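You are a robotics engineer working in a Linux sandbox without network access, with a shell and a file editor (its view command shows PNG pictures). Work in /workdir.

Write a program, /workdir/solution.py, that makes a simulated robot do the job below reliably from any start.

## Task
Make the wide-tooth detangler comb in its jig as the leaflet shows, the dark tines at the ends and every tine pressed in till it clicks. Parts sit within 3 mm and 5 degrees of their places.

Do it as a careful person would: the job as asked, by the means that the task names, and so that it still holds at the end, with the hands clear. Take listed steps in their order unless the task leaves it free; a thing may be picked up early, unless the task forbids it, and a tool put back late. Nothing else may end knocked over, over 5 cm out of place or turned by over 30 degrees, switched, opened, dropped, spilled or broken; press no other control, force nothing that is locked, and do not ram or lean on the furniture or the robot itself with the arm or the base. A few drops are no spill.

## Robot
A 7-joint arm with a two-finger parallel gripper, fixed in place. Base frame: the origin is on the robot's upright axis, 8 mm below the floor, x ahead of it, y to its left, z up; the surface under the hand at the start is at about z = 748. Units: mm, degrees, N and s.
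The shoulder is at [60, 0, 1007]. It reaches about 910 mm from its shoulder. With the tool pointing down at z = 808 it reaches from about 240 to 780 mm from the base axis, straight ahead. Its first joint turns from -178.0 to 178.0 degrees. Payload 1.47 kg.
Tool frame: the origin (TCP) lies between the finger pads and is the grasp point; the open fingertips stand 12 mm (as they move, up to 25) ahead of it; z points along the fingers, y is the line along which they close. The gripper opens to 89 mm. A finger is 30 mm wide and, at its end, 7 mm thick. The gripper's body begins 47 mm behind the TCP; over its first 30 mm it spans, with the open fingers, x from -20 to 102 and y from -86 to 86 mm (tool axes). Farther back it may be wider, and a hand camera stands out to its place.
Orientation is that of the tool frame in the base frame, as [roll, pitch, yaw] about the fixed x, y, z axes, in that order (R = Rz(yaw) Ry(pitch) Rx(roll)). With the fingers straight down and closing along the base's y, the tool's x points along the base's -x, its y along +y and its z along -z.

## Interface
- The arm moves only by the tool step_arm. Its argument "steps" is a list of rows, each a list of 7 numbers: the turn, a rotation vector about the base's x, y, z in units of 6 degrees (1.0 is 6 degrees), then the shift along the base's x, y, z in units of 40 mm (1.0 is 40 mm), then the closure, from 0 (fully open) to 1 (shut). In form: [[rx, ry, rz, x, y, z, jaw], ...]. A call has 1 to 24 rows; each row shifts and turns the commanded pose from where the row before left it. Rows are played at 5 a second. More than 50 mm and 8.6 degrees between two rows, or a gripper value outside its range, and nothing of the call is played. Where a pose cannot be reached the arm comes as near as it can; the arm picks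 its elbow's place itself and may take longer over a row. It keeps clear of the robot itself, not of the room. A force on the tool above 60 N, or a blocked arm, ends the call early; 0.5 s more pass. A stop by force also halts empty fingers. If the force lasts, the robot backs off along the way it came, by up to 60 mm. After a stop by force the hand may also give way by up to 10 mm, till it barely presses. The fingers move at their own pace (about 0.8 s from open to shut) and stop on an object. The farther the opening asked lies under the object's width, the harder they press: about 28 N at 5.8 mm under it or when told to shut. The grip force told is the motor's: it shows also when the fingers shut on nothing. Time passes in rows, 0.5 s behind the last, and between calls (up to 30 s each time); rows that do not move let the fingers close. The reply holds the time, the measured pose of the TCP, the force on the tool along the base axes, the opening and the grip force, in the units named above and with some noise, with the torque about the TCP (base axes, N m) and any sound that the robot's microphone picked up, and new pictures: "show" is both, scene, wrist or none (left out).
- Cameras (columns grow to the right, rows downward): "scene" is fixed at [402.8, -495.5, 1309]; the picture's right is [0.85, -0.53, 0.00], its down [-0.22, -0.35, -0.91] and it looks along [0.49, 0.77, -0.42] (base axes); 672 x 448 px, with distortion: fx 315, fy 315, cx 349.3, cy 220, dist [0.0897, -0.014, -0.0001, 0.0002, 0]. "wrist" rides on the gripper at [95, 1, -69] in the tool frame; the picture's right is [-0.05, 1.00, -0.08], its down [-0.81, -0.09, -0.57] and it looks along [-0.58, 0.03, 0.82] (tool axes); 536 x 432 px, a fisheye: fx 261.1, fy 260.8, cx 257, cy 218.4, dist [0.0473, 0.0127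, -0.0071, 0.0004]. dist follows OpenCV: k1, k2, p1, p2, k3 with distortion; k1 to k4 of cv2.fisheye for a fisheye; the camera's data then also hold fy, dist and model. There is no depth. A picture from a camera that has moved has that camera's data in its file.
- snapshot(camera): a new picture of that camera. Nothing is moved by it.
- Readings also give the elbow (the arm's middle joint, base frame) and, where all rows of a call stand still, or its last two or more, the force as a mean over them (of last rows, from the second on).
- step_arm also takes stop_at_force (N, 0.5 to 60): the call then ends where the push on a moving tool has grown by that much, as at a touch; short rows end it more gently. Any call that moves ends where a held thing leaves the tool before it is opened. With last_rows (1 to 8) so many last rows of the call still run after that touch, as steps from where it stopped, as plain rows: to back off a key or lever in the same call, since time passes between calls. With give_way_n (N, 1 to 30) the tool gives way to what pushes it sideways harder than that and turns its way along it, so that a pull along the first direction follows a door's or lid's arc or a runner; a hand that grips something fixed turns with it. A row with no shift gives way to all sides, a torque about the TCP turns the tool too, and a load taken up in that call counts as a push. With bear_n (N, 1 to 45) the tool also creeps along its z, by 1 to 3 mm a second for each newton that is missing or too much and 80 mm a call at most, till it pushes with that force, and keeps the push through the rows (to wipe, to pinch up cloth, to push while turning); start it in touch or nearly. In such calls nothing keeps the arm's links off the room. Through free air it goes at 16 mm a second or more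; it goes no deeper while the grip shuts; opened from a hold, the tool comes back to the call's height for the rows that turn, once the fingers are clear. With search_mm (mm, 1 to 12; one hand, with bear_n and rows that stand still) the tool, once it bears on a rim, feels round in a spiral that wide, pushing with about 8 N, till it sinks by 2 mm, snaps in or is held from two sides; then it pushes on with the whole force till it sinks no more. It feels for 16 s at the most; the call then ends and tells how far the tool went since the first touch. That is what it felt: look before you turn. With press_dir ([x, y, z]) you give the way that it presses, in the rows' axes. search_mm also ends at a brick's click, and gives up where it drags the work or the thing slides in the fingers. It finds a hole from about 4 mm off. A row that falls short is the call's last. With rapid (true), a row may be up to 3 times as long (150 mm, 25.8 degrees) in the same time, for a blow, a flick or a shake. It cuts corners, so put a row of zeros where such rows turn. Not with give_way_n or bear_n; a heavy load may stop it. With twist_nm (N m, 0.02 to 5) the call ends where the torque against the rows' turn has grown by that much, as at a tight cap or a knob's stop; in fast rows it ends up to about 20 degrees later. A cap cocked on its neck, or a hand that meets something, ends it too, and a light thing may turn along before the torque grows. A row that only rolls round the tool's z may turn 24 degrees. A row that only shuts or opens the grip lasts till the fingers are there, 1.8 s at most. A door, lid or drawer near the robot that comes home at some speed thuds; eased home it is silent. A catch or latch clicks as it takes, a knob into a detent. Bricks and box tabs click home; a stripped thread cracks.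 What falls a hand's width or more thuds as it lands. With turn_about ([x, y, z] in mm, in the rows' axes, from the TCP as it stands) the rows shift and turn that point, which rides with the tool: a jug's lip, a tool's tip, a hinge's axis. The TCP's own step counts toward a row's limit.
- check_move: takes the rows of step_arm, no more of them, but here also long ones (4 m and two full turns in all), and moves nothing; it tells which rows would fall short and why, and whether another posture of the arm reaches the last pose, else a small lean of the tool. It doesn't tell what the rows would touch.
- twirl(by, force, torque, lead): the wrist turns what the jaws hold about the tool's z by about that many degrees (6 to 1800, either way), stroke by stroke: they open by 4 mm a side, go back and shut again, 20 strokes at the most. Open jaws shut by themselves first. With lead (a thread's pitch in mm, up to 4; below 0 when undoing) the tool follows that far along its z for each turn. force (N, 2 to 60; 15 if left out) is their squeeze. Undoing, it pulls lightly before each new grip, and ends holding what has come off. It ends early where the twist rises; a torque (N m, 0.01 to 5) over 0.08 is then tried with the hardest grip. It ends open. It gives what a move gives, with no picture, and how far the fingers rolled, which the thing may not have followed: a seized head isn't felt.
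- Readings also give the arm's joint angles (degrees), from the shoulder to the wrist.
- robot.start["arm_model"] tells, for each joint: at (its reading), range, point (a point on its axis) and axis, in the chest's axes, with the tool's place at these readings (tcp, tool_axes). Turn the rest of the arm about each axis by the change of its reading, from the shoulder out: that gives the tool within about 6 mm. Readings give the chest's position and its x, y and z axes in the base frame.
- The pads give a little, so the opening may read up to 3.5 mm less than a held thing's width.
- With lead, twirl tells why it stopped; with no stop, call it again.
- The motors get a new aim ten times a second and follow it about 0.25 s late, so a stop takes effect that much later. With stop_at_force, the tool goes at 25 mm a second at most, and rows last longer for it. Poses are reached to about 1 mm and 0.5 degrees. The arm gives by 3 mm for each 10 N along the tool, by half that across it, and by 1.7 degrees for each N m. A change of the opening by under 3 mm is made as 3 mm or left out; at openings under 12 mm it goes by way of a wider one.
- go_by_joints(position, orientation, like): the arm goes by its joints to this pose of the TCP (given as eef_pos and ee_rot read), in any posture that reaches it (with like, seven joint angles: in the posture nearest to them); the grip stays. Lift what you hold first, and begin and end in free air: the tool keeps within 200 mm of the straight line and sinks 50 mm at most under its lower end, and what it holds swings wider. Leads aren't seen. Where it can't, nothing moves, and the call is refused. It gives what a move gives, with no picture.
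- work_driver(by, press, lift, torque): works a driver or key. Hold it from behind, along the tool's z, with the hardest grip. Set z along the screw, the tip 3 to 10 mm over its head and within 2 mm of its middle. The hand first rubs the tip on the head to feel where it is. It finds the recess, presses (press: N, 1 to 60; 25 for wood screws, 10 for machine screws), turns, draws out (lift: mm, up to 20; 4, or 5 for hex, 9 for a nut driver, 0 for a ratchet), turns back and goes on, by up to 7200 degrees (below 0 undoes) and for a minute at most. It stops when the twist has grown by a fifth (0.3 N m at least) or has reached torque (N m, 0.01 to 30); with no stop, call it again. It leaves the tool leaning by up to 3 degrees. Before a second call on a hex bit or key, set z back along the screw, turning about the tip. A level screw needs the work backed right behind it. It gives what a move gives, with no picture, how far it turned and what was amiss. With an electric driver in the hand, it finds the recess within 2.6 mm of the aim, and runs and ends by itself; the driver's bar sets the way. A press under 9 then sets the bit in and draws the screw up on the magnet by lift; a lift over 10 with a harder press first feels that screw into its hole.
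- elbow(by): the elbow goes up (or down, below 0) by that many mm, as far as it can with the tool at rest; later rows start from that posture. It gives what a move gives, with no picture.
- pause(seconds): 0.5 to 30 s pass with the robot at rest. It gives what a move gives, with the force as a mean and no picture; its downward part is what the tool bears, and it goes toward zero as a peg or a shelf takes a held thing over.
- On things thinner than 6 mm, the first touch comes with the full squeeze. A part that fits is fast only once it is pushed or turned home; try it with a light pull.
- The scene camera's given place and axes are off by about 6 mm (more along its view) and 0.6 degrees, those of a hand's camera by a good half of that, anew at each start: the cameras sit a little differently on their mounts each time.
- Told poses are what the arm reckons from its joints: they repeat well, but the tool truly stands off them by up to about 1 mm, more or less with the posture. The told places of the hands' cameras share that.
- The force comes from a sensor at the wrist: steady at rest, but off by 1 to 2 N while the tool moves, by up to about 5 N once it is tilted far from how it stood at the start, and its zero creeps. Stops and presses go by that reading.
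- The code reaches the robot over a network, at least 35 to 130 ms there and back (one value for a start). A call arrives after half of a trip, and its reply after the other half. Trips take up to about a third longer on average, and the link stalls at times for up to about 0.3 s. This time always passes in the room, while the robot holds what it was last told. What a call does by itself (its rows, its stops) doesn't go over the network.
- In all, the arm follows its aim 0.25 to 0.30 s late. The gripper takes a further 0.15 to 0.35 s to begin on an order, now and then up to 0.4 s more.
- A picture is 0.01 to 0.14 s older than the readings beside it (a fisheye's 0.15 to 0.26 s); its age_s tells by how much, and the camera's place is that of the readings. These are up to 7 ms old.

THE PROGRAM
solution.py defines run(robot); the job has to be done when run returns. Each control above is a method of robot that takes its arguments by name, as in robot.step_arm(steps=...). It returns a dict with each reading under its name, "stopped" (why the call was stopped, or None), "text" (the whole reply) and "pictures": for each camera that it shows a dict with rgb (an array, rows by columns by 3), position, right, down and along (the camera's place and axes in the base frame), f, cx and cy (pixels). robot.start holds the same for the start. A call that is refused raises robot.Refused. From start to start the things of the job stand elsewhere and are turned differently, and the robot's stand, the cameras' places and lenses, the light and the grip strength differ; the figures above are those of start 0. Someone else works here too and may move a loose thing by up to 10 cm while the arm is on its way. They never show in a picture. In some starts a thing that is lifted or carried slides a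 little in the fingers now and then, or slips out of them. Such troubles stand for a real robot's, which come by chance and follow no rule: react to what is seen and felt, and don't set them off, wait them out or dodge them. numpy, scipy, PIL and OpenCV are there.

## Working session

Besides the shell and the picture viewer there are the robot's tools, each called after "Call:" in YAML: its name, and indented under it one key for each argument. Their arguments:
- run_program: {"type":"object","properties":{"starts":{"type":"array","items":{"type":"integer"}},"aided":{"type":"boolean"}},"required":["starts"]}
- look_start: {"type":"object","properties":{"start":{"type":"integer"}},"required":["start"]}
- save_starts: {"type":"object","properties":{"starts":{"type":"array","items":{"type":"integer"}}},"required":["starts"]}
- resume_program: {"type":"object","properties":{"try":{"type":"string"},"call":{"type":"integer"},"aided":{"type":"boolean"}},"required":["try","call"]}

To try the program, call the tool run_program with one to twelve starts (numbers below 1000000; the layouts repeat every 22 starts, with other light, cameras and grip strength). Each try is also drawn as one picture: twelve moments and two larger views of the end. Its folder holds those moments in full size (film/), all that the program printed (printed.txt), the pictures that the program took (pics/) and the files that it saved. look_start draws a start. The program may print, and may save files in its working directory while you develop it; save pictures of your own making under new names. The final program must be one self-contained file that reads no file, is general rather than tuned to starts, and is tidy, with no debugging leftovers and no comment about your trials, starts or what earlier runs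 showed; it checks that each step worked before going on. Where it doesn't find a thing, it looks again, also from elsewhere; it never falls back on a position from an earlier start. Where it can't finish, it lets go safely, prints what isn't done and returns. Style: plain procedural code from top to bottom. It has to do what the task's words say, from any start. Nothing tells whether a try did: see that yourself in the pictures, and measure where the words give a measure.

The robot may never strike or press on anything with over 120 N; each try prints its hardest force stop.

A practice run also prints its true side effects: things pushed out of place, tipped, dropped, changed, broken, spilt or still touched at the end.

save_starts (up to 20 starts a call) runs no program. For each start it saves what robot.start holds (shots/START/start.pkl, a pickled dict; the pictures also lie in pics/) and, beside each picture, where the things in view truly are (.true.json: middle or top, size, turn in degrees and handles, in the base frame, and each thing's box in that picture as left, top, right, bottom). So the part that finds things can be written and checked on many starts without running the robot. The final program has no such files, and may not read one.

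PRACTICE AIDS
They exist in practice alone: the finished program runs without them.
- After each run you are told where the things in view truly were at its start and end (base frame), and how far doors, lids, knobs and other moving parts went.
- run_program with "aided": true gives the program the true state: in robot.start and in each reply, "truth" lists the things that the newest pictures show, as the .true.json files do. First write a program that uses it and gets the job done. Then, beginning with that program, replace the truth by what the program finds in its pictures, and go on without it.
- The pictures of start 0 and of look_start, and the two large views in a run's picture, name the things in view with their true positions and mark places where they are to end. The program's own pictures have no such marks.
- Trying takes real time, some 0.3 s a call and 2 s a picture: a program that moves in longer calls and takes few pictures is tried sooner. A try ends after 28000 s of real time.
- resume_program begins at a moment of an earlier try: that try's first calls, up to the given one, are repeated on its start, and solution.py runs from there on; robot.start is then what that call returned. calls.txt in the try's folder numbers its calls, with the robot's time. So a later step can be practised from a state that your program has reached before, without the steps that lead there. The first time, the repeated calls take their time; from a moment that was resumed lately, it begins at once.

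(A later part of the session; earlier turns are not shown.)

```bash
cd /workdir && cat src/40_motion.py src/50_plan.py
```

```text
# ---------------------------------------------------------------- moving the arm

def tool_axes(heading, tilt=0.0, lean=0.0):
    """Tool pointing down with its camera looking toward the heading.

    Tilt swings the fingertips forward (the camera sinks), lean swings them to the left.
    """
    return turn(UP * heading) @ turn([lean, 0, 0]) @ turn([0, -tilt, 0]) @ np.diag([-1.0, 1.0, -1.0])


def heading_of(tool):
    return angle_of(tool[:, 1]) - 90.0


def azimuth_of(point):
    return angle_of(point - SHOULDER)


def stretch(tcp, tool):
    """Distance from the shoulder to the wrist that a pose asks for."""
    offset = (SHOULDER - tcp) @ tool
    return np.hypot(offset[2] + WRIST_BACK, np.hypot(offset[0], offset[1]) - WRIST_SIDE)


def within_reach(tcp, tool, span=ARM_SPAN):
    """The point, drawn toward the robot on its level as far as the arm needs."""
    for _ in range(200):
        if stretch(tcp, tool) <= span:
            break
        tcp = tcp - 2.0 * unit(azimuth_of(tcp))
    return tcp


def play(job, rows, **options):
    """Plays rows of (turn in degrees, shift in mm) at the present jaw setting."""
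    steps = [[*map(float, np.asarray(spin) / 6), *map(float, np.asarray(shift) / 40), job.jaw] for spin, shift in rows]
    for first in range(0, len(steps), 24):
        take_reading(job, job.robot.step_arm(steps=steps[first:first + 24], **options))
        if job.reply["stopped"] or "stopped in row" in job.reply["text"] or "out of reach" in job.reply["text"]:
            return False
    return True


def take_reading(job, reply):
    job.reply = reply
    job.tcp, job.tool = pose_of(reply)
    job.force = np.array(reply.get("mean force", reply["force"]))
    job.sounds += str(reply.get("heard", ""))
    dev_reply(job, reply)  # dev
    if job.holding:
        job.last_seen = job.tcp
        if reply["finger_gap"] < 0.45 * job.holding or "left the tool" in reply["text"]:
            job.holding = 0.0
            raise Mishap("the part slipped out of the fingers")


def rest(job, rows=2, **options):
    play(job, [(np.zeros(3), np.zeros(3))] * rows, **options)


def set_gap(job, gap):
    job.jaw, job.holding = float(np.clip(1 - gap / FULL_GAP, 0, 1)), 0.0
    rest(job)


def grip_part(job, width, widest=None):
    """Shuts the fingers and makes sure that they hold something of this width, or from that up to the widest."""
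    gap = job.reply["finger_gap"]
    set_gap(job, 0)
    note("gap", job.reply["finger_gap"], width, job.force, job.reply["finger_force"])  # dev
    job.last_seen = job.tcp
    if not 0.85 * width < job.reply["finger_gap"] < 1.12 * (widest or width):
        set_gap(job, gap)
        raise Mishap("the fingers didn't get the part")
    job.holding, job.failed_grips = job.reply["finger_gap"], []


def path_poses(job, start, tcp, tool, pace):
    """The way to a pose: a straight line kept within reach, the wrist rolling the way that it has room for.

    A hand that is or will be tilted far swings round upright, which keeps the wrist from flipping over.
    """
    heading, roll = heading_of(job.tool), job.reply["joint angles"][6]
    swing = wrap(heading_of(tool) - heading)
    if abs(swing) > 15:
        roll += wrap(azimuth_of(start) - heading - 180 - roll) + wrap(azimuth_of(tcp) - azimuth_of(start))
        swing = roll - wrap(roll - swing)
    first, last = (rotvec_of(turn(-UP * heading_of(axes)) @ axes @ tool_axes(0).T) for axes in (job.tool, tool))
    knots = np.array([[*first, 0], [0, 0, 0, 0], [0, 0, 0, swing], [*last, swing]])
    if abs(swing) < 35 or np.linalg.norm([first, last], axis=1).max() < 30:
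        knots = knots[::3]
    turned = np.r_[0, np.cumsum(np.linalg.norm(np.diff(knots, axis=0), axis=1) + 1e-6)]
    count = int(max(np.linalg.norm(tcp - start) / pace, turned[-1] / 7.5)) + 1
    inmost = min(330.0, *(np.linalg.norm((end - SHOULDER)[:2]) for end in (start, tcp)))
    span = max(ARM_SPAN, stretch(start, job.tool), stretch(tcp, tool)) + 1
    poses = [(start, job.tool)]
    for share in np.arange(1, count + 1) / count:
        *tipping, swung = (np.interp(share * turned[-1], turned, column) for column in knots.T)
        axes = turn(UP * (heading + swung)) @ turn(tipping) @ tool_axes(0)
        point = start + (tcp - start) * share
        point = point + unit(azimuth_of(point)) * max(0.0, inmost - np.linalg.norm((point - SHOULDER)[:2]))
        poses.append((within_reach(point, axes, span), axes))
    return poses


def move(job, tcp, tool=None, pace=35.0, **options):
    """Moves to a pose at pace mm a row; False if the move ended early."""
    poses = path_poses(job, job.tcp, tcp, job.tool if tool is None else tool, pace)
    return play(job, [(rotvec_of(b[1] @ a[1].T), b[0] - a[0]) for a, b in zip(poses, poses[1:])], **options)


def approach(job, tcp, tool):
    """Brings the open fingers down to a grip from above, ready to stop at a touch."""
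    if not move(job, tcp + 10 * UP, tool, pace=5, stop_at_force=6):
        job.last_seen = tcp
        raise Mishap("something was in the fingers' way")


def lower_onto(job, point, target, tool):
    """Brings a point that rides with the tool down to a target, correcting on the way for the play in the joints."""
    move(job, target + 10 * UP - tool @ point, tool, pace=15)
    for height in (6.0, 3.5, 1.5, 0.0):
        error = target + height * UP - job.tcp - job.tool @ point
        play(job, [(0.5 * rotvec_of(tool @ job.tool.T), error * [0.6, 0.6, 1.0])])


def press(job, point, target, deepest, hardest, yielding=False):
    """Presses a point that rides with the tool down on a target in small steps, then eases off.

    It stops at a click, so many mm below the target, or at the force that hardest gives for the way made since
    the touch. Sideways it yields, or else keeps to the target and wiggles once the force is high.
    Returns the depth of the touch and that way.
    """
    rest(job)
    unloaded, aim, touch = job.force, job.tcp.copy(), None
    inward = -unit(azimuth_of(job.tcp))
    job.sounds = ""
    for count in range(45):
        push, off = job.force - unloaded, target - job.tcp - job.tool @ point
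        note("   press", -off @ turn(UP * job.fixture[3]), push @ turn(UP * job.fixture[3]), job.reply["finger_gap"], job.sounds)  # dev
        if touch is None and push[2] > TOUCH:
            touch = off[2]
        way = 0.0 if touch is None else off[2] - touch
        if "snap" in job.sounds or off[2] > deepest or push[2] > hardest(way):
            break
        if touch is None:
            step = off * [0.5, 0.5, 0] - 1.5 * UP
        else:
            # The arm gives under load, and outward as it does; the aim leads it by as much.
            wiggle = 0.0 if yielding else np.clip((push[2] - 23) / 2, 0, 3)
            sideways = 0.2 * push if yielding else 0.8 * (off + wiggle * unit(45 * count))
            step = (0.25 * inward - UP) * (0.7 if wiggle else 2.0)
            step[:2] += np.clip(sideways[:2], -0.8 - wiggle / 2, 0.8 + wiggle / 2)
        aim = aim + step if play(job, [(np.zeros(3), step)]) else job.tcp
    play(job, [(np.zeros(3), (job.tcp - aim) / 2)] * 2)
    note("   eased", job.force - unloaded, touch, way)  # dev
    return touch, way


def put_down(job):
    """Lowers the held part until it touches, and lets go."""
    move(job, job.tcp - 30 * UP, pace=1.5, stop_at_force=3)
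    set_gap(job, job.holding + 8)
    move(job, job.tcp + 15 * UP, pace=5)


def travel_height(job):
    """Height of the TCP at which a held tine passes over the comb."""
    return job.fixture[2] + 80 * job.size + 66


def rise(job, height=None):
    height = travel_height(job) if height is None else height
    if job.tcp[2] < height - 1.5:
        move(job, within_reach(np.array([*job.tcp[:2], height]), job.tool), pace=20)


def raise_elbow(job):
    """Raises the elbow if it has sunk to one side of an upright hand, as it does when the hand swings round."""
    if abs(job.reply["joint angles"][2]) > 40 and job.tool[2, 2] < -0.9:
        take_reading(job, job.robot.elbow(by=300))


def travel(job, tcp, tool, height=None, pace=35.0):
    """Goes up to a safe height, across and down to a pose."""
    height = travel_height(job) if height is None else height
    rise(job, height)
    over = within_reach(np.array([*tcp[:2], max(height, tcp[2])]), tool)
    for remedy in (raise_elbow, straighten_posture, None):
        if move(job, over, tool, pace):
            break
        if remedy is None:
            raise Trouble(f"the arm can't get to {np.round(over)}")
        remedy(job)
    raise_elbow(job)
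    if np.linalg.norm(over - tcp) > 3:
        move(job, tcp, tool, pace=20)


def clear_height(job, tcp, tool, load=None):
    """The least height from a pose's own up at which the hand, and a load of points in its frame, can go there."""
    gap = job.reply["finger_gap"]
    for height in tcp[2] + np.arange(0.0, 200.0, 8.0):
        start = within_reach(np.array([*job.tcp[:2], max(height, job.tcp[2])]), job.tool)
        poses = path_poses(job, start, within_reach(np.array([*tcp[:2], height]), tool), tool, 12.0)
        if all(room_for_hand(job, point, axes, gap) > 7 and (load is None or room(job, point + load @ axes.T) > 3.5)
               for point, axes in poses):
            break
    return height


def carry(job, tcp, tool, load):
    """Takes a held part to a pose gently and low over the table, where a slip does it least harm."""
    height = clear_height(job, tcp, tool, load)
    note("carry", ((tcp - job.fixture[:3]) @ turn(UP * job.fixture[3])).round(), round(height - tcp[2]))  # dev
    travel(job, tcp, tool, height, pace=20.0)


def look(job):
    rest(job, show="wrist")
    dev_pic(job)  # dev
    return picture_of(job.reply, "wrist", job.mount)


def view_pose(target, heading, tilt, distance):
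    """A pose from which the hand camera has the target in the free part of its picture."""
    tool = tool_axes(heading, tilt)
    return within_reach(target - tool @ (CAMERA + distance * VIEW_RAY), tool, ARM_SPAN - 8), tool


def look_at(job, target, heading, tilt, distance):
    travel(job, *view_pose(target, heading, tilt, distance))
    return look(job)


def look_clear(job, target, heading, tilt, distance):
    """Like look_at, but from as much higher as keeps the hand off the leaflet."""
    tcp, tool = view_pose(target, heading, tilt, distance)
    tcp = tcp + unit(azimuth_of(tcp)) * max(0.0, 250 - np.linalg.norm((tcp - SHOULDER)[:2]))
    tcp[2] = max(tcp[2], travel_height(job))
    tcp[2] = clear_height(job, tcp, tool)
    travel(job, within_reach(tcp, tool), tool, tcp[2])
    return look(job)


def straighten_posture(job):
    """Gives the arm the posture in which its joints have most room, high up and as near as a flipped wrist needs."""
    note("STRAIGHTEN", job.reply["joint angles"])  # dev
    rise(job, LOOKOUT_HEIGHT)
    azimuth = azimuth_of(job.tcp)
    position = np.array([*(SHOULDER + 380 * unit(azimuth))[:2], LOOKOUT_HEIGHT])
    move(job, position)
    orientation = Rotation.from_matrix(tool_axes(azimuth + 90)).as_euler("xyz", degrees=True)
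    try:
        take_reading(job, job.robot.go_by_joints(position=position.tolist(), orientation=orientation.tolist(),
                                                 like=[float(azimuth), 0, 0, 100, 0, 80, 90]))
    except job.robot.Refused as refusal:
        print("keeping the arm's posture:", refusal)
    note("   to", job.reply["joint angles"])  # dev


def clear_hand(job, gap=FULL_GAP):
    """Lifts the empty hand off the work and opens it."""
    rise(job)
    set_gap(job, gap)


# ---------------------------------------------------------------- choosing grips

@cache
def hand_shape(gap):
    """The hand and the wrist in the tool frame: boxes, as ranges of x, y and z, and points that fill them."""
    half, tip = gap / 2, fingertip(gap)
    pad, joint = [(-15, 15), (half - 3, half + 7), (tip - 28, tip)], [(-17, 17), (half, half + 19), (tip - 60, tip - 28)]
    mirrored = [[x, (-far, -near), z] for x, (near, far), z in (pad, joint)]
    boxes = [pad, joint, *mirrored,
             [(-17, 17), (-half - 43, half + 43), (-77, tip - 60)],
             [(-17, 17), (-66, 66), (-77, -50)],
             [(-21, 28), (-54, 54), (-77, -47)],
             [(-38, 38), (-54, 54), (-130, -77)],
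             [(70, 110), (-22, 22), (-90, -47)],
             [(-75, 70), (-30, 30), (-130, -75)],
             [(-55, 55), (-55, 55), (-300, -130)]]
    spacings = (5, 12, 5, 12, 22, 35, 25, 30, 22, 40, 60)
    return np.array(boxes), np.vstack([box_points(*box, spacing) for box, spacing in zip(boxes, spacings)])


def jig_coordinates(job, points):
    return (points - job.fixture[:3]) @ turn(UP * job.fixture[3])


def ground_room(job, points, table=True):
    """How near in mm the points come to the table, the jig, the racks or the leaflet; below 0 within one."""
    local = jig_coordinates(job, points)
    low = local[local[:, 2] < local[:, 2].min() + 60]
    along, half_along, half_front, top = job.blocks.T
    blocks = np.maximum(np.maximum(abs(low[:, :1] - along) - half_along, abs(low[:, 1:2]) - half_front), low[:, 2:] - top)
    edge, angle = job.leaflet
    leaflet = np.maximum((points - edge) @ axis_of([0, 0, 0, angle + 90, LEAFLET_LEAN]),
                         abs((points - edge) @ unit(angle)) - 0.62 * LEAFLET_WIDTH)
    return min(blocks.min(), leaflet.min(), local[:, 2].min() if table else np.inf)


def posts_about(job, place, spared=None):
    """Points up the tines and bottles that stand about a place, except the one at the spared point."""
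    tops = np.vstack([job.standing, *[tine.foot + UP * (TINE_LENGTH[tine.kind] * job.size - 3)
                                      for tine in job.racked + job.fitted]])
    tops = tops[np.linalg.norm(tops - place, axis=1) < 260]
    if spared is not None:
        tops = tops[np.linalg.norm((tops - spared)[:, :2], axis=1) > 8]
    return np.vstack([tops - drop * UP for drop in range(0, 45, 9)])


def room(job, points, table=True):
    """How near in mm the points come to anything; below 0 within it."""
    posts = np.linalg.norm(points[:, None] - posts_about(job, points.mean(0)), axis=-1)
    return min(ground_room(job, points, table), posts.min(initial=40) - POST_RADIUS)


def room_for_hand(job, tcp, tool, gap, spared=None, table=True):
    """How near in mm the hand comes to anything at this pose."""
    boxes, points = hand_shape(gap)
    posts = (posts_about(job, tcp, spared)[:, None] - tcp) @ tool
    outside = np.linalg.norm(posts - np.clip(posts, boxes[..., 0], boxes[..., 1]), axis=-1)
    return min(ground_room(job, tcp + points @ tool.T, table), outside.min(initial=40) - POST_RADIUS)


def wrist_room(tcp, tool):
    """How many degrees of roll a pose leaves the wrist."""
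    return abs(angle_of((SHOULDER - tcp) @ tool))


def awkwardness(job, tcp, tool, gap, spared):
    """Cost of a grip for the wrist's roll and for coming near other things."""
    return (2 * max(0.0, 25 - wrist_room(tcp, tool))
            + 4 * max(0.0, 12 - room_for_hand(job, tcp + 6 * UP, tool, gap, spared=spared)))


def standing_grip(job, tine):
    """The most upright grip of a standing tine that the arm reaches with room to lift; None if there is none."""
    grips = []
    for heading in job.fixture[3] + np.arange(-180.0, 180.0, 10.0):
        for tilt in np.arange(0.0, 30.0, 2.0):
            tool = tool_axes(heading, tilt)
            tcp = tine.foot + UP * (TINE_FREE + 0.3 * tilt) - tool @ TINE_GRIP
            if stretch(tcp + 40 * UP, tool) <= ARM_SPAN:
                cost = tilt + 0.12 * abs(heading - job.fixture[3]) + awkwardness(job, tcp, tool, 22, tine.foot)
                grips.append(SimpleNamespace(cost=cost, tcp=tcp, tool=tool, tilt=tilt))
                break
    return min(grips, key=lambda grip: grip.cost, default=None)


def flat_grip(job, tine):
    """The grip of a tine lying on the table from which the hand can stand it up; its ease is below 0 if it won't do."""
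    tool, width = tool_axes(angle_of(tine.axis), FLAT_TILT), TINE_WIDTH[tine.kind] * job.size
    corner = np.array([*(tine.foot + 29 * job.size * tine.axis)[:2], job.fixture[2] + 0.8])
    tcp = corner - tool @ [-15, 0, FINGERTIP]
    span, bend = stretch(tcp, tool), np.linalg.norm(((SHOULDER - tcp) @ tool)[:2])
    wrist = jig_coordinates(job, tcp - WRIST_BACK * tool[:, 2])
    ease = min((ARM_SPAN - 10 - span) / 3, (span - 370) / 3, (bend - 280) / 4, wrist_room(tcp, tool) - 35,
               wrist[1] + 40, 320 - abs(wrist[0]), 15 - 150 * abs(tine.axis[2]),
               10 * (job.fixture[2] + 8 - (tine.foot + 25 * tine.axis)[2]))
    if ease > 0:
        ease = min(ease, room_for_hand(job, tcp, tool, width + 12, table=False) - 6)
    return SimpleNamespace(ease=ease, tcp=tcp, tool=tool, gap=width + 12, width=width)


def loose_grip(job, tine):
    """The best grip from above, by its sides or its ends, of a tine that lies or leans anywhere; None if there is none.

    Grips much like one that has failed there count as worse.
    """
    length, width = TINE_LENGTH[tine.kind] * job.size, TINE_WIDTH[tine.kind] * job.size
    ways = [(about, station * job.size, width, slack, 14.5, cost) for about in (0, 180)
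            for station, extra in ((14, 2), (22, 0), (31, 1)) for slack, cost in ((12, extra), (5, extra + 8))]
    if abs(tine.axis[2]) < 0.25:
        ways += [(about + skew, length / 2, length * unit(skew)[0], 12, 14.5 - length / 2 * abs(unit(skew)[1]),
                  14 + abs(skew) / 3) for about in (90, 270) for skew in range(-28, 29, 7)]
    best = SimpleNamespace(cost=np.inf)
    for way, tilt, edgewise in product(ways, (0, 5, -5, 12, -12, 24, -24, 34, -34), (0, 0.5, -0.5, 0.85, -0.85, 1, -1)):
        about, station, across, slack, most, cost = way
        tool, gap = tool_axes(angle_of(tine.axis) + about, tilt), across + slack
        tcp = tine.foot + station * tine.axis - tool @ [edgewise * most, 0, fingertip(gap)]
        cost += 0.15 * abs(tilt) + 10 * edgewise**4 + 2 * max(0.0, 25 - wrist_room(tcp, tool))
        cost += 25 * sum(np.exp(-np.linalg.norm((tcp - place)[:2]) / 3) for place in job.failed_grips)
        if cost + 5 > best.cost or tilt * edgewise < -5 or stretch(tcp + 30 * UP, tool) > ARM_SPAN + 6:
            continue
        for depth in (6.0, 3.3, 2.0):
            beside = room_for_hand(job, tcp + (3 - depth) * UP, tool, gap)
            total = cost + 30 / depth + 6 * max(0.0, 3.8 - beside)
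            sunk = job.fixture[2] + depth - (tcp + tool @ [15 * np.sign(tilt), 0, fingertip(gap)])[2]
            if beside > -0.5 and sunk < 0.8 and total < best.cost:
                best = SimpleNamespace(cost=total, tcp=tcp - depth * UP, tool=tool, gap=gap, width=across)
                best.what = about, round(station), round(gap), tilt, edgewise, depth, round(beside, 1)  # dev
    return best if best.cost < np.inf else None


def laying_pose(job, held):
    """Where to lay the held tine down in front of the jig so that it can be gripped flat."""
    tilt = min(np.arange(FLAT_TILT, 21.0, 2.0), key=lambda t: abs(tool_axes(0, t)[2] @ held.axis) + abs(t) / 500)
    middle = held.foot + held.axis * TINE_LENGTH[held.kind] * job.size / 2
    poses = []
    for along, front, angle in product((-60, 0, 60), (75, 110), range(0, 360, 10)):
        place = at(job.fixture, along, front, 4.5)
        tool = tool_axes(angle - angle_of(tool_axes(0, tilt) @ held.axis), tilt)
        tcp = place - tool @ middle
        ease = flat_grip(job, tine_at([*place, angle, 0], job.size, held.kind)).ease
        poses.append((min(ease, wrist_room(tcp, tool) - 25) - np.linalg.norm(tcp - job.tcp) / 100, tcp, tool))
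    return max(poses, key=lambda pose: pose[0])[1:]


def spine_pose(job, spine, about, tilt, lean=0.0):
    """The pose that grips a spine; about is 0 with the camera over the handle, 180 with it over the holes."""
    tool = frame_of(spine) @ tool_axes(about, tilt, lean)
    depth = SPINE_HEIGHT * job.size - 8.5 - 0.25 * abs(tilt) - 0.2 * abs(lean)
    return spine[:3] + SPINE_GRIP * axis_of(spine) - depth * UP - FINGERTIP * tool[:, 2], tool


def spine_grip(job, spine, goal):
    """The handiest grip (about, tilt, lean) that serves both where the spine lies and at its goal."""
    grips = []
    for about in (0, 180):
        for tilt in np.arange(-20.0, 21.0, 4.0):
            for lean in np.arange(-16.0, 17.0, 4.0):
                poses = spine_pose(job, spine, about, tilt, lean), spine_pose(job, goal, about, tilt)
                if all(stretch(tcp + 40 * UP, tool) <= ARM_SPAN for tcp, tool in poses):
                    cost = abs(tilt) + 2 * abs(lean) + sum(awkwardness(job, *pose, 32, spine[:3]) for pose in poses)
                    grips.append((cost + about / 60, about, tilt, lean))
    if not grips:
        raise Trouble("the spine is out of reach")
    note("spine grip", min(grips))  # dev
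    return min(grips)[1:]
```

```bash
cd /workdir && cat src/60_survey.py src/70_spine.py src/75_strays.py
```

```text
# ---------------------------------------------------------------- the jig and the racks

def find_fixture(job):
    """Finds the fixture, looking from elsewhere if need be; returns it with the picture that shows its screws."""
    pics = [picture_of(job.reply, camera, job.mount) for camera in ("scene", "wrist")]
    rise(job, LOOKOUT_HEIGHT)
    if abs(job.reply["joint angles"][2]) > 20:
        straighten_posture(job)
    for lookout in (None, 15, -25, -65, 50):
        if lookout is not None:
            point = np.array([*(SHOULDER + 400 * unit(lookout))[:2], LOOKOUT_HEIGHT])
            travel(job, point, tool_axes(lookout + 80, -10), LOOKOUT_HEIGHT)
            rest(job, show="both")
            pics = [picture_of(job.reply, camera, job.mount) for camera in ("wrist", "scene")]
        for middle, angle in (guess for pic in pics for guess in guess_fixture(pic, job.mount)):
            angle = azimuth_of(middle) + (angle - azimuth_of(middle)) % 180
            for swing, distance in ((0, 380), (50, 340)):
                travel(job, *view_pose(middle + 30 * unit(angle + 90), angle + swing, -12, distance), LOOKOUT_HEIGHT)
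                close_up = look(job)
                fixture = match_screws(close_up, job.mount, middle, angle)
                if fixture is not None:
                    return fixture, close_up
    raise Trouble("the jig wasn't found")


def survey(job):
    """Measures the fixture and the camera's mounting from all sides, and sees which tine stands where."""
    fixture, pic = find_fixture(job)
    pics = [pic]
    job.mount, job.fixture, errors = fit_fixture(pics, job.mount, fixture)
    job.size = job.fixture[4]
    azimuth = azimuth_of(job.fixture[:3])
    for swing, tilt, along, distance in ((40, -15, 0, 280), (45, 15, 150, 260), (100, 0, 150, 240), (160, -10, 0, 260),
                                         (280, -10, 60, 250), (220, 15, -130, 280), (100, 0, -190, 250)):
        pics.append(look_at(job, at(job.fixture, along, 0, 0), azimuth + swing, tilt, distance))
        job.mount, job.fixture, errors = fit_fixture(pics, job.mount, job.fixture)
    note("survey", job.mount, job.fixture, len(errors), np.median(errors))  # dev
    if len(errors) < 16 or np.median(errors) > 0.8:
        raise Trouble("the jig couldn't be measured")
    job.fixture = facing_lettering(pics, job.mount, job.fixture)
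    job.size = job.fixture[4]
    job.seat = np.array([*at(job.fixture, 0, 0, (JIG_FLOOR + SPINE_HEIGHT) * job.size), job.fixture[3], 0.0])
    feet = np.array([at(job.fixture, end * RACK_ALONG, slot * job.size, (RACK_TOP - PEG_LENGTH) * job.size)
                     for end in (1, -1) for slot in RACK_SLOTS])
    tines = [SimpleNamespace(foot=foot, axis=UP, kind=tine_kind(pics, job.mount, job.size, foot)) for foot in feet]
    job.racked = [tine for tine in tines if tine.kind]
    note("racked", [t.kind for t in tines])  # dev
    standing = standing_things(pics, job.mount, job.fixture)
    job.standing = standing[np.linalg.norm((standing[:, None] - feet)[..., :2], axis=-1).min(1) > 18]
    job.slots, job.last_seen = feet, job.seat[:3]
    racks = [[end * RACK_ALONG, *RACK_BLOCK * job.size] for end in (1, -1)]
    job.blocks = np.vstack([JIG_BLOCKS * job.size, racks])
    job.leaflet = leaflet_edge(pics, job.mount, job.fixture)
    return pics


# ---------------------------------------------------------------- the spine

def spine_in(job, pic):
    """The spine as this picture shows it with its holes up, or None."""
    for middle, angle in guess_spines(pic, job.mount, job.fixture):
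        top = on_level(pic, job.mount, middle, job.fixture[2] + SPINE_HEIGHT * job.size)
        spine = match_holes(pic, job.mount, job.size, top, angle)
        if spine is not None:
            spine = follow_spine(pic, job.mount, job.size, spine, np.array([5, 5, 3, 5, 0.2]))
        if spine is not None and spine[2] > top[2] - 6:
            return spine
    return None


def find_spine(job, pics):
    """Looks closely wherever the pictures hint at the spine, then round about; also tells if its holes are up."""
    tried, lookouts = [], ((0, 120), (-250, 120), (250, 120), (0, 280), (0, -60))
    wider = (look_clear(job, at(job.fixture, along, front, 0), job.fixture[3], -12, 400) for along, front in lookouts)
    for pic in chain(pics, wider):
        for middle, angle in guess_spines(pic, job.mount, job.fixture):
            visits = sum(np.linalg.norm(middle - earlier) < 50 for earlier in tried)
            if visits > 2 or jig_coordinates(job, middle)[1] < -170:
                continue
            tried.append(middle)
            heading = azimuth_of(middle) + 20 + (angle - azimuth_of(middle) - 20 + 60 * visits) % 180
            spine = spine_in(job, look_clear(job, middle, heading, -8, 270))
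            if spine is not None:
                return spine, True
            spine = fit_fallen_spine(job, [stray_warmth(job, view) for view in look_round(job, middle)], middle, angle)
            if spine is not None:
                upright = spine_in(job, look_clear(job, spine[:3], heading, -16, 230))
                return (spine, False) if upright is None else (upright, True)
    raise Trouble("the spine wasn't found")


def held_spine(job, spine, tcp, tool, final_tool):
    """A spine in the frame of a hand at this pose, with the hand's axes that lay it in its goal."""
    return SimpleNamespace(middle=(spine[:3] - tcp) @ tool, axis=axis_of(spine) @ tool,
                           load=(spine_points(spine, job.size) - tcp) @ tool, tool=final_tool)


def take_spine(job, spine, holes_up, goal):
    """Grips the spine in a way that also suits the goal; returns how it is held."""
    about, tilt, lean = spine_grip(job, spine, goal)
    tcp, tool = spine_pose(job, spine, about, tilt, lean)
    clear_hand(job, 50)
    travel(job, within_reach(tcp + 70 * UP, tool), tool)
    if holes_up:
        raised = max(0.0, spine[2] - job.fixture[2] - SPINE_HEIGHT * job.size - 2)
        spine = follow_spine(look(job), job.mount, job.size, spine, np.array([2, 2, 0.3, 2, 0.06]) + raised / 4)
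        if spine is None:
            raise Mishap("it has moved")
        note("over spine", spine, dev_true(job, spine[:3], "spine"))  # dev
    set_gap(job, 32 if holes_up else 38)
    tcp, tool = spine_pose(job, spine, about, tilt, lean)
    tcp = tcp + UP * next((lift for lift in range(6) if room_for_hand(job, tcp + lift * UP, tool, 38) > 1), 6)
    move(job, tcp + 25 * UP, tool, pace=15)
    if not move(job, tcp, tool, pace=5, stop_at_force=6) and job.tcp[2] > tcp[2] + 4:
        raise Mishap("something was in the fingers' way")
    grip_part(job, SPINE_WIDTH * job.size, (SPINE_WIDTH if holes_up else SPINE_HEIGHT + 3) * job.size)
    tcp, tool = spine_pose(job, goal, about, tilt)
    return held_spine(job, goal, tcp, tool, tool)


def measure_held_spine(job, held):
    """How the spine is truly held, by its holes; puts it down again if it sits badly."""
    pic, axis = look(job), job.tool @ held.axis
    expected = np.array([*(job.tcp + job.tool @ held.middle), angle_of(axis), np.degrees(np.arcsin(axis[2]))])
    spine = follow_spine(pic, job.mount, job.size, expected, np.array([2, 2, 1, 0.5, 0.7]))
    if spine is None or np.linalg.norm(spine[:3] - expected[:3]) > 20:
        put_down(job)
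        raise Mishap("it sat badly in the fingers")
    note("held spine", (spine - expected)[:3] @ turn(UP * spine[3]), (spine - expected)[3:], spine[4], dev_true(job, spine[:3] - 9.2 * job.size * UP, "spine"))  # dev
    skew = np.cross(held.tool @ (axis_of(spine) @ job.tool), axis_of(job.seat))
    return held_spine(job, spine, job.tcp, job.tool, turn(np.degrees(skew)) @ held.tool)


def bring_spine(job, held):
    """Carries the held spine to the side of the jig; a big turn is made over the free table in front of it."""
    along, front, _ = jig_coordinates(job, job.tcp)
    swing = wrap(heading_of(job.tool) - heading_of(held.tool))
    unturned = turn(UP * swing) @ held.tool
    stops = [(along, max(front, 185), unturned)] if abs(along) > 170 else []
    if stops or abs(swing) > 20:
        stops += [(0, 150, unturned), (0, 150, held.tool)]
    stops.append((0, 50 if stops or front > -20 else -50, held.tool))
    move(job, job.tcp + 5 * UP, pace=2.5)
    for along, front, tool in stops:
        place = at(job.fixture, along, front, SPINE_HEIGHT * job.size + 6)
        carry(job, within_reach(place - tool @ held.middle, tool), tool, held.load)


def seat_spine(job, held):
    """Lowers the held spine between the rails and the end stops, rubbing it round till it sinks there, and lets go."""
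    for radius, leeway in ((2.2, 2.4), (2.2, 2.8), (3.4, 3.2)):
        bring_spine(job, held)
        held = measure_held_spine(job, held)
        carry(job, job.seat[:3] + 14 * UP - held.tool @ held.middle, held.tool, held.load)
        lower_onto(job, held.middle, job.seat[:3] + 11 * UP, held.tool)
        move(job, job.tcp - 20 * UP, pace=1.5, stop_at_force=4)
        note("spine down", (job.tcp + job.tool @ held.middle - job.seat[:3]) @ frame_of(job.seat), job.force)  # dev
        if (job.tcp + job.tool @ held.middle)[2] > job.seat[2] + leeway:
            circles = [radius * min(1, k / 3, (23 - k) / 3) * unit(36 * k) for k in range(24)]
            play(job, [(np.zeros(3), shift) for shift in np.diff(circles, axis=0)], bear_n=4)
            note("spine rubbed", (job.tcp + job.tool @ held.middle - job.seat[:3]) @ frame_of(job.seat), job.force)  # dev
        if (job.tcp + job.tool @ held.middle)[2] <= job.seat[2] + leeway:
            set_gap(job, 32)
            return
        move(job, job.tcp + 8 * UP, pace=2.5)
    bring_spine(job, held)
    put_down(job)
    raise Mishap("it didn't sink into the jig")


def roll_spine(job, spine):
    """Gives a spine whose holes aren't up a quarter turn about its length, on the free table and always the same way.

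    The hand can lean only half that far, so it lets go while moving on, and the spine tips over.
    """
    azimuth = azimuth_of(at(job.fixture, 0, 130, 0))
    way = unit(azimuth + 100)
    for front in range(110, 190, 10):
        goal = np.array([*at(job.fixture, -20, front, SPINE_HEIGHT * job.size), azimuth + 190, 0.0])
        points = spine_points(goal, job.size)
        if room(job, np.vstack([points, points + 110 * way]), table=False) > 15:
            break
    if abs(wrap(spine[3] - goal[3])) > 90:
        spine = end_for_end(spine)
    held = take_spine(job, spine, False, goal)
    move(job, job.tcp + 8 * UP, pace=2.5)
    carry(job, goal[:3] + 10 * UP - held.tool @ held.middle, held.tool, held.load)
    edge = held.middle + (way * job.holding / 2 - UP * SPINE_HEIGHT * job.size) @ held.tool
    tool, place = turn(45 * unit(goal[3])) @ held.tool, np.array([*goal[:2], job.fixture[2]])
    move(job, place + 10 * UP - tool @ edge, tool, pace=5)
    press(job, edge, place, 4.0, lambda _: TOUCH)
    note("rolling", job.reply["joint angles"], job.reply["elbow"])  # dev
    job.jaw, job.holding = 1 - (job.holding + 4) / FULL_GAP, 0.0
    play(job, [(np.zeros(3), 19 * way)] * 5)


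def is_seated(job, spine):
    """Whether the spine, seen from several sides, lies level in its place in the jig."""
    if np.linalg.norm(spine[:3] - job.seat[:3]) > 9:
        return False
    pics = look_round(job, hole_places(spine, job.size).mean(0))
    off = fit_spine(pics, job.mount, job.size, spine, np.array([3, 3, 3, 2, 2]), within=4.0)[0] - job.seat
    note("spine off", off[:3] @ frame_of(job.seat), wrap(off[3:]))  # dev
    return np.all(abs(off[:3] @ frame_of(job.seat)) < SEAT_LEEWAY) and np.all(abs(wrap(off[3:])) < 1.1)


def place_spine(job, pics):
    """Gets the spine into the jig, going by a new look after each step until it is seen to sit there."""
    for _ in range(16):
        spine, holes_up = find_spine(job, pics)
        job.standing = job.standing[np.any(abs((job.standing - spine[:3]) @ frame_of(spine))[:, :2] > [130, 45], axis=1)]
        if holes_up and is_seated(job, spine):
            job.spine = job.seat
            job.blocks = np.vstack([job.blocks, SPINE_BLOCKS * job.size])
            note("RESULT spine")  # dev
            return
        try:
            if holes_up:
                seat_spine(job, measure_held_spine(job, take_spine(job, spine, True, job.seat)))
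            else:
                roll_spine(job, spine)
        except Mishap as mishap:
            print("spine:", mishap)
            note("MISHAP", mishap, jig_coordinates(job, job.tcp).round())  # dev
        clear_hand(job)
        pics = [look(job)]
    raise Trouble("the spine wouldn't go into the jig")


# ---------------------------------------------------------------- tines that have gone astray

def look_round(job, spot):
    """Pictures of a place on the table from three sides."""
    return [look_clear(job, spot, azimuth_of(spot) + swing, tilt, 250) for swing, tilt in ((35, 12), (115, 4), (205, 8))]


def find_stray(job, kind, sockets):
    """Looks for a tine of this kind, first where one was last known to be, then all over the table; None if in vain."""
    lookouts = [at(job.fixture, along, front, 0) for front in (110, -40) for along in (0, 230, -230)]
    lookouts.sort(key=lambda spot: np.linalg.norm(spot - job.last_seen))
    hint, visited = np.array([*job.last_seen[:2], job.fixture[2]]), []
    for number, lookout in enumerate([hint] + lookouts):
        wide = look_clear(job, lookout, azimuth_of(lookout) + (70 if number else 35), 0, 330)
        spots = [spot for spot, _ in warm_patches(job, stray_warmth(job, wide))]
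        spots += [foot for foot in sockets if np.linalg.norm((foot - lookout)[:2]) < 25]
        crowded = [room(job, spot[None] + 45 * UP) < 0 for spot in spots]
        for k in np.argsort([np.linalg.norm(spot - hint) + 300 * near for spot, near in zip(spots, crowded)]):
            if sum(np.linalg.norm(spots[k] - spot) < 40 for spot in visited) <= min(number, 1):
                visited.append(spots[k])
                tine = stray_at(job, spots[k], kind, sockets)
                if tine is not None:
                    return tine
    return None


def stray_at(job, spot, kind, sockets):
    """The tine of this kind that close pictures show about a spot, or None."""
    note("stray?", ((spot - job.fixture[:3]) @ turn(UP * job.fixture[3])).round())  # dev
    pics = look_round(job, spot)
    maps = [stray_warmth(job, pic) for pic in pics]
    for first in range(len(maps)):
        for point, level in warm_patches(job, maps[first]):
            if np.linalg.norm(point - spot) < 70:
                tine = fit_tine(job, maps[first:] + maps[:first], point, level, kind, sockets)
                if tine is not None and tine_kind(pics, job.mount, job.size, tine.foot, tine.axis) == kind:
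                    return tine
    return None


def held_as(job, tine, tilt=None):
    """A tine just gripped, in the tool frame; tilt is the tool's tilt that stands it upright."""
    return SimpleNamespace(kind=tine.kind, foot=(tine.foot - job.tcp) @ job.tool, axis=tine.axis @ job.tool, tilt=tilt)


def reach_down(job, grip):
    """Sets the open fingers round a lying tine, as deep as the grip asks or the ground allows.

    Fingers that land on an edge beside the tine step off that edge.
    """
    clear_hand(job, grip.gap)
    travel(job, grip.tcp + 60 * UP, grip.tool, clear_height(job, grip.tcp + 100 * UP, grip.tool))
    approach(job, grip.tcp + 16 * UP, grip.tool)
    away = max((unit(angle) for angle in range(0, 360, 15)),
               key=lambda way: room_for_hand(job, grip.tcp + 2 * way, grip.tool, grip.gap, table=False))
    for sidestep in (0.0, 1.2, 2.4):
        target = grip.tcp + sidestep * away
        lower_onto(job, np.zeros(3), target + 16 * UP, grip.tool)
        touch, _ = press(job, np.zeros(3), target, 3.5, lambda _: TOUCH)
        if touch is None or touch > -3:
            return
    raise Mishap("the fingers met something beside the tine")


def take_flat_tine(job, tine, grip):
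    """Grips a lying tine with the hand leaning over its tip; returns how it is held."""
    reach_down(job, grip)
    ground = (job.tcp + job.tool @ [-15, 0, FINGERTIP])[2]
    note("ground", ground - job.fixture[2])  # dev
    grip_part(job, grip.width)
    heading = heading_of(job.tool)
    foot = job.tcp + unit(heading) * ((tine.foot - job.tcp) @ unit(heading))
    foot[2] = ground + grip.width / 2
    held = held_as(job, SimpleNamespace(kind=tine.kind, foot=foot, axis=unit(heading)), FLAT_TILT + 90)
    held.foot[1] = 0
    return held


def move_loose_tine(job, tine):
    """Takes a tine from an awkward place or posture and lays it down where it is easy to grip."""
    grip = loose_grip(job, tine)
    if grip is None:
        raise Mishap("there is no room to grip the stray tine")
    note("loose grip", grip.cost, grip.what)  # dev
    job.failed_grips.append(grip.tcp)
    reach_down(job, grip)
    move(job, job.tcp + UP * (fingertip(grip.width) - fingertip(grip.gap)))
    grip_part(job, grip.width)
    lay_down(job, held_as(job, tine))


def lay_down(job, held):
    tcp, tool = laying_pose(job, held)
    move(job, job.tcp + 12 * UP, pace=5)
    carry(job, tcp + 14 * UP, tool, tine_points(held, job.size, 10))
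    put_down(job)
```

```bash
cd /workdir && cat src/80_tines.py src/90_run.py; cat dev/x_chaos.py; cat dev/mis.py
```

```text
# ---------------------------------------------------------------- fitting the tines

def take_standing_tine(job, tines):
    """Grips the handiest of some standing tines; returns how it is held."""
    grips = [(standing_grip(job, tine), tine) for tine in tines]
    grip, tine = min(grips, key=lambda pair: pair[0].cost if pair[0] else np.inf)
    if grip is None:
        raise Trouble("a tine is out of reach")
    note("TAKE", tine.kind, tine.foot, "cost", grip.cost, "heading", wrap(heading_of(grip.tool) - job.fixture[3]), "tilt", grip.tilt)  # dev
    job.jaw = 1 - 22 / FULL_GAP
    travel(job, grip.tcp + 55 * UP, grip.tool)
    job.racked = [other for other in job.racked if other is not tine]
    approach(job, grip.tcp, grip.tool)
    lower_onto(job, np.zeros(3), grip.tcp, grip.tool)
    grip_part(job, TINE_WIDTH[tine.kind] * job.size)
    held = held_as(job, tine, grip.tilt)
    held.foot[1] = 0
    return held


def bring_tine(job, held, index):
    """Carries the held tine round the front of the jig to its hole; measures both there and corrects the held foot."""
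    angle, load = job.fixture[3], tine_points(held, job.size, 10)
    along, front, _ = jig_coordinates(job, job.tcp + job.tool @ held.foot)
    move(job, job.tcp + 14 * job.size * UP, pace=5)
    low, stops = RACK_TOP * job.size + 5, []
    if abs(along) > 150 and held.tilt < 30:
        lane = np.sign(along) * 158
        stops = [(lane, front, low, job.tool), (lane, max(front, 55), low, job.tool)]
    high = (JIG_FLOOR + SPINE_HEIGHT) * job.size + 8
    for *place, tool in stops + [(HOLES[index] * job.size - 10, 50, high, tool_axes(angle, -20))]:
        carry(job, at(job.fixture, *place) - tool @ held.foot, tool, load)
    if job.reply["finger_gap"] < job.holding - 0.8:
        held.foot = held.foot - TINE_FREE * held.axis
        lay_down(job, held)
        raise Mishap("it slid in the fingers")
    pic = look(job)
    job.spine, seen = fit_spine([pic], job.mount, job.size, job.seat, np.array([1, 1, 0.01, 0.2, 0.01]), range(index, 8))
    note("holes", (job.spine - job.seat)[:3] @ turn(UP * angle), (job.spine - job.seat)[3], seen, dev_true(job, job.seat[:3], "spine"))  # dev
    if not seen:
        lay_down(job, held)
        raise Mishap("the spine's holes didn't show in their places")
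    sight = measure_foot(pic, job.mount, job.size, held)
    note("foot", np.array(sight), dev_true(job, job.tcp + job.tool @ (held.foot + held.axis * TINE_LENGTH[held.kind] * job.size / 2)), held.tilt + 20, held.foot)  # dev
    if sight is not None:
        beside, below = sight
        held.foot = held.foot + [0, beside, 0] - held.axis * (below - 1.5 if abs(below - 1.5) > 2 else 0)


def caught_sideways(job):
    """Whether the held tine resists a nudge to either side, as it does with its peg in a hole."""
    side, forces = job.tool[:, 1], []
    for shift in (2.0, -4.0, 2.0):
        play(job, [(np.zeros(3), shift * side)] + [(np.zeros(3), np.zeros(3))] * 2)
        forces.append(job.force @ side)
    note("nudge", np.array(forces))  # dev
    return forces[1] - forces[0] > 1.5


def insert_tine(job, held, index):
    """Feels the held tine into its hole, presses as hard as the grip bears and lets go; True if it clicked."""
    flat = held.tilt > 30
    heading = job.fixture[3] - (28 if flat else 0)
    tool, hole = tool_axes(heading, held.tilt), hole_places(job.spine, job.size)[index]
    beside = 32 * unit(job.fixture[3] + 90) - 6 * unit(job.fixture[3])
    move(job, hole + beside + 14 * UP - tool @ held.foot, tool, pace=15)
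    firm = 9.0 if flat else 30.0
    for ahead, left in PROBES:
        target = hole + ahead * unit(heading) + left * unit(heading + 90)
        lower_onto(job, held.foot, target + 3 * UP, tool)
        _, way = press(job, held.foot, target, PEG_LENGTH * job.size + 1, lambda way: firm if way > 0.5 else 7.0, not flat)
        clicked = "snap" in job.sounds
        if clicked or way > 0.5 and caught_sideways(job):
            set_gap(job, 22)
            return clicked
    lay_down(job, held)
    raise Mishap("the tine didn't find its hole")


def press_from_above(job, index):
    """Presses a started tine home with the shut fingertips; True at its click, or if it is felt to be home already."""
    tool = tool_axes(job.fixture[3])
    top = hole_places(job.spine, job.size)[index] + (TINE_LENGTH[HOLE_KINDS[index]] - PEG_LENGTH) * job.size * UP
    travel(job, top + 24 * UP - tool @ TINE_GRIP, tool, top[2] + FINGERTIP + 24)
    set_gap(job, 0)
    lower_onto(job, TINE_GRIP, top + 10 * UP, tool)
    touch, _ = press(job, TINE_GRIP, top, 4.0, lambda way: 36.0)
    return "snap" in job.sounds or touch is not None and abs(touch) < 1.5


def fetch_tine(job, index, strays_first):
    """Gets a tine for a hole, a stray one before those in the racks.

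    Returns how it is held, or None if it already stands in that hole.
    """
    kind = HOLE_KINDS[index]
    racked = [tine for tine in job.racked if tine.kind == kind]
    started = hole_places(job.spine, job.size)[index] - 4 * UP
    sockets = [started] + [slot for slot in job.slots if all(np.any(tine.foot != slot) for tine in job.racked)]
    for _ in range(4):
        astray = len(racked) < HOLE_KINDS[index:].count(kind) and (strays_first or not racked)
        tine = find_stray(job, kind, sockets) if astray else None
        if tine is None:
            if not racked:
                raise Trouble(f"no {kind} tine was found")
            return take_standing_tine(job, racked)
        job.last_seen = tine.foot + 30 * tine.axis
        if tine.axis[2] > 0.97:
            socket = min(sockets, key=lambda foot: np.linalg.norm(foot - tine.foot))
            if np.linalg.norm((socket - tine.foot)[:2]) > 4:
                socket = np.array([*job.last_seen[:2], tine.foot[2]])
            standing = SimpleNamespace(foot=socket, axis=UP, kind=kind)
            return None if socket is started else take_standing_tine(job, [standing])
        grip = flat_grip(job, tine)
        note("flat ease", grip.ease)  # dev
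        if grip.ease > 0 and all(np.linalg.norm(grip.tcp - place) > 6 for place in job.failed_grips):
            job.failed_grips.append(grip.tcp)
            return take_flat_tine(job, tine, grip)
        move_loose_tine(job, tine)
        clear_hand(job)
    raise Mishap("the stray tine won't stay where it is laid")


def place_tine(job, index):
    """Fits a tine into a hole, trying again after each mishap until it has clicked."""
    for attempt in range(12):
        try:
            held = fetch_tine(job, index, attempt < 6)
            if held is not None:
                bring_tine(job, held, index)
            if held is not None and insert_tine(job, held, index) or press_from_above(job, index):
                foot = hole_places(job.spine, job.size)[index] - UP * PEG_LENGTH * job.size
                job.fitted.append(SimpleNamespace(foot=foot, axis=UP, kind=HOLE_KINDS[index]))
                note("RESULT", index, attempt, job.reply["joint angles"])  # dev
                return
            raise Mishap("it didn't click")
        except Mishap as mishap:
            print(f"tine {index + 1}: {mishap}")
            note("MISHAP", mishap, ((job.tcp - job.fixture[:3]) @ turn(UP * job.fixture[3])).round())  # dev
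            clear_hand(job)
    raise Trouble(f"tine {index + 1} wouldn't go in")


# ---------------------------------------------------------------- the job

def inspect_comb(job):
    """Looks whether each hole holds the tine that the leaflet shows there."""
    pics = look_round(job, hole_places(job.spine, job.size).mean(0))
    wrong = [k + 1 for k, tine in enumerate(job.fitted) if tine_kind(pics, job.mount, job.size, tine.foot) != tine.kind]
    note("inspect", wrong)  # dev
    if wrong:
        raise Trouble(f"the tines in holes {wrong} don't look right")


def withdraw(job):
    """Puts down whatever the hand holds and lifts it clear."""
    for step in (put_down, lambda job: rise(job, LOOKOUT_HEIGHT))[0 if job.holding else 1:]:
        try:
            step(job)
        except (Mishap, job.robot.Refused) as trouble:
            print("while withdrawing:", trouble)


def run(robot):
    job = SimpleNamespace(robot=robot, jaw=0.0, mount=np.zeros(6), sounds="", fixture=None, spine=None, fitted=[],
                          holding=0.0, last_seen=None, failed_grips=[])
    take_reading(job, robot.start)
    try:
        place_spine(job, survey(job))
        for index in range(len(HOLES)):
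            place_tine(job, index)
        clear_hand(job)
        inspect_comb(job)
        print("done: the spine is in its jig and all eight tines have clicked in")
    except (Trouble, robot.Refused) as trouble:
        withdraw(job)
        print(f"not done: {trouble}; the spine is {'not ' * (job.spine is None)}in the jig, "
              f"and {len(HOLES) - len(job.fitted)} of {len(HOLES)} tines remain to be fitted")


# practice only: lets go of held tines at random moments, to exercise the recovery
_run = run
class Chaos:
    def __init__(self, robot):
        self.robot = robot; self.rng = np.random.default_rng(int(abs(robot.start["pictures"]["scene"]["rgb"].astype(int).sum())) + SEED)
        self.gap = 89; self.left = DROPS; self.held = False
    def __getattr__(self, k): return getattr(self.robot, k)
    def step_arm(self, steps, **kw):
        moving = np.abs(np.array(steps)[:, :6]).max() > 0.06
        if self.held and self.left and moving and steps[0][6] == 1 and LO < self.gap < HI and not kw and self.rng.random() < RATE * (len(steps) + 1):
            k = self.rng.integers(len(steps)); self.left -= 1
            j = 1 - (self.gap + 4) / 89
            steps = [s[:6] + [j if i >= k else 1.0] for i, s in enumerate(steps)][:k + 5]
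            self.robot.step_arm(steps=steps); self.robot.step_arm(steps=[[0] * 6 + [j]] * 2); DEV.calls += 2
            r = dict(self.robot.step_arm(steps=[[0] * 6 + [j]])); r["text"] += "\nCHAOS the held thing left the tool"
            self.held = False
            return r
        r = self.robot.step_arm(steps=steps, **kw)
        self.gap = r["finger_gap"]; self.held = steps[-1][6] == 1 and self.gap > 4
        return r
def run(robot):
    _run(Chaos(robot))
"""Log lines from each mishap to the next result."""
import sys,re
for f in sys.argv[1:]:
    print('==',f); on=False; cur=[]
    for l in open(f'runs/{f}/log.txt'):
        l=re.sub(r'\s+',' ',l).replace("array(","").replace("'true', ","")
        if 'MISHAP' in l or 'stray?' in l: on=True
        if '] press' in l:
            v=[list(map(float,x.split())) for x in re.findall(r'\[([^\]]*)\]',l)[1:3]]; cur.append(v+['snap' in l]); continue
        if '] eased' in l:
            t=[c for c in cur if c[1][2]>1.8] or cur
            l='   press z %.1f..%.1f F %.0f xy %s %s'%(t[0][0][2],t[-1][0][2],max(c[1][2] for c in t),t[-1][0][:2],'SNAP' if cur[-1][2] else ''); cur=[]
        if (on and not re.search('carry|holes|foot edge|left the tool',l)) or ('ODD' in l and 'left the tool' not in l): print(l[:175])
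        if 'RESULT' in l: on=False
```

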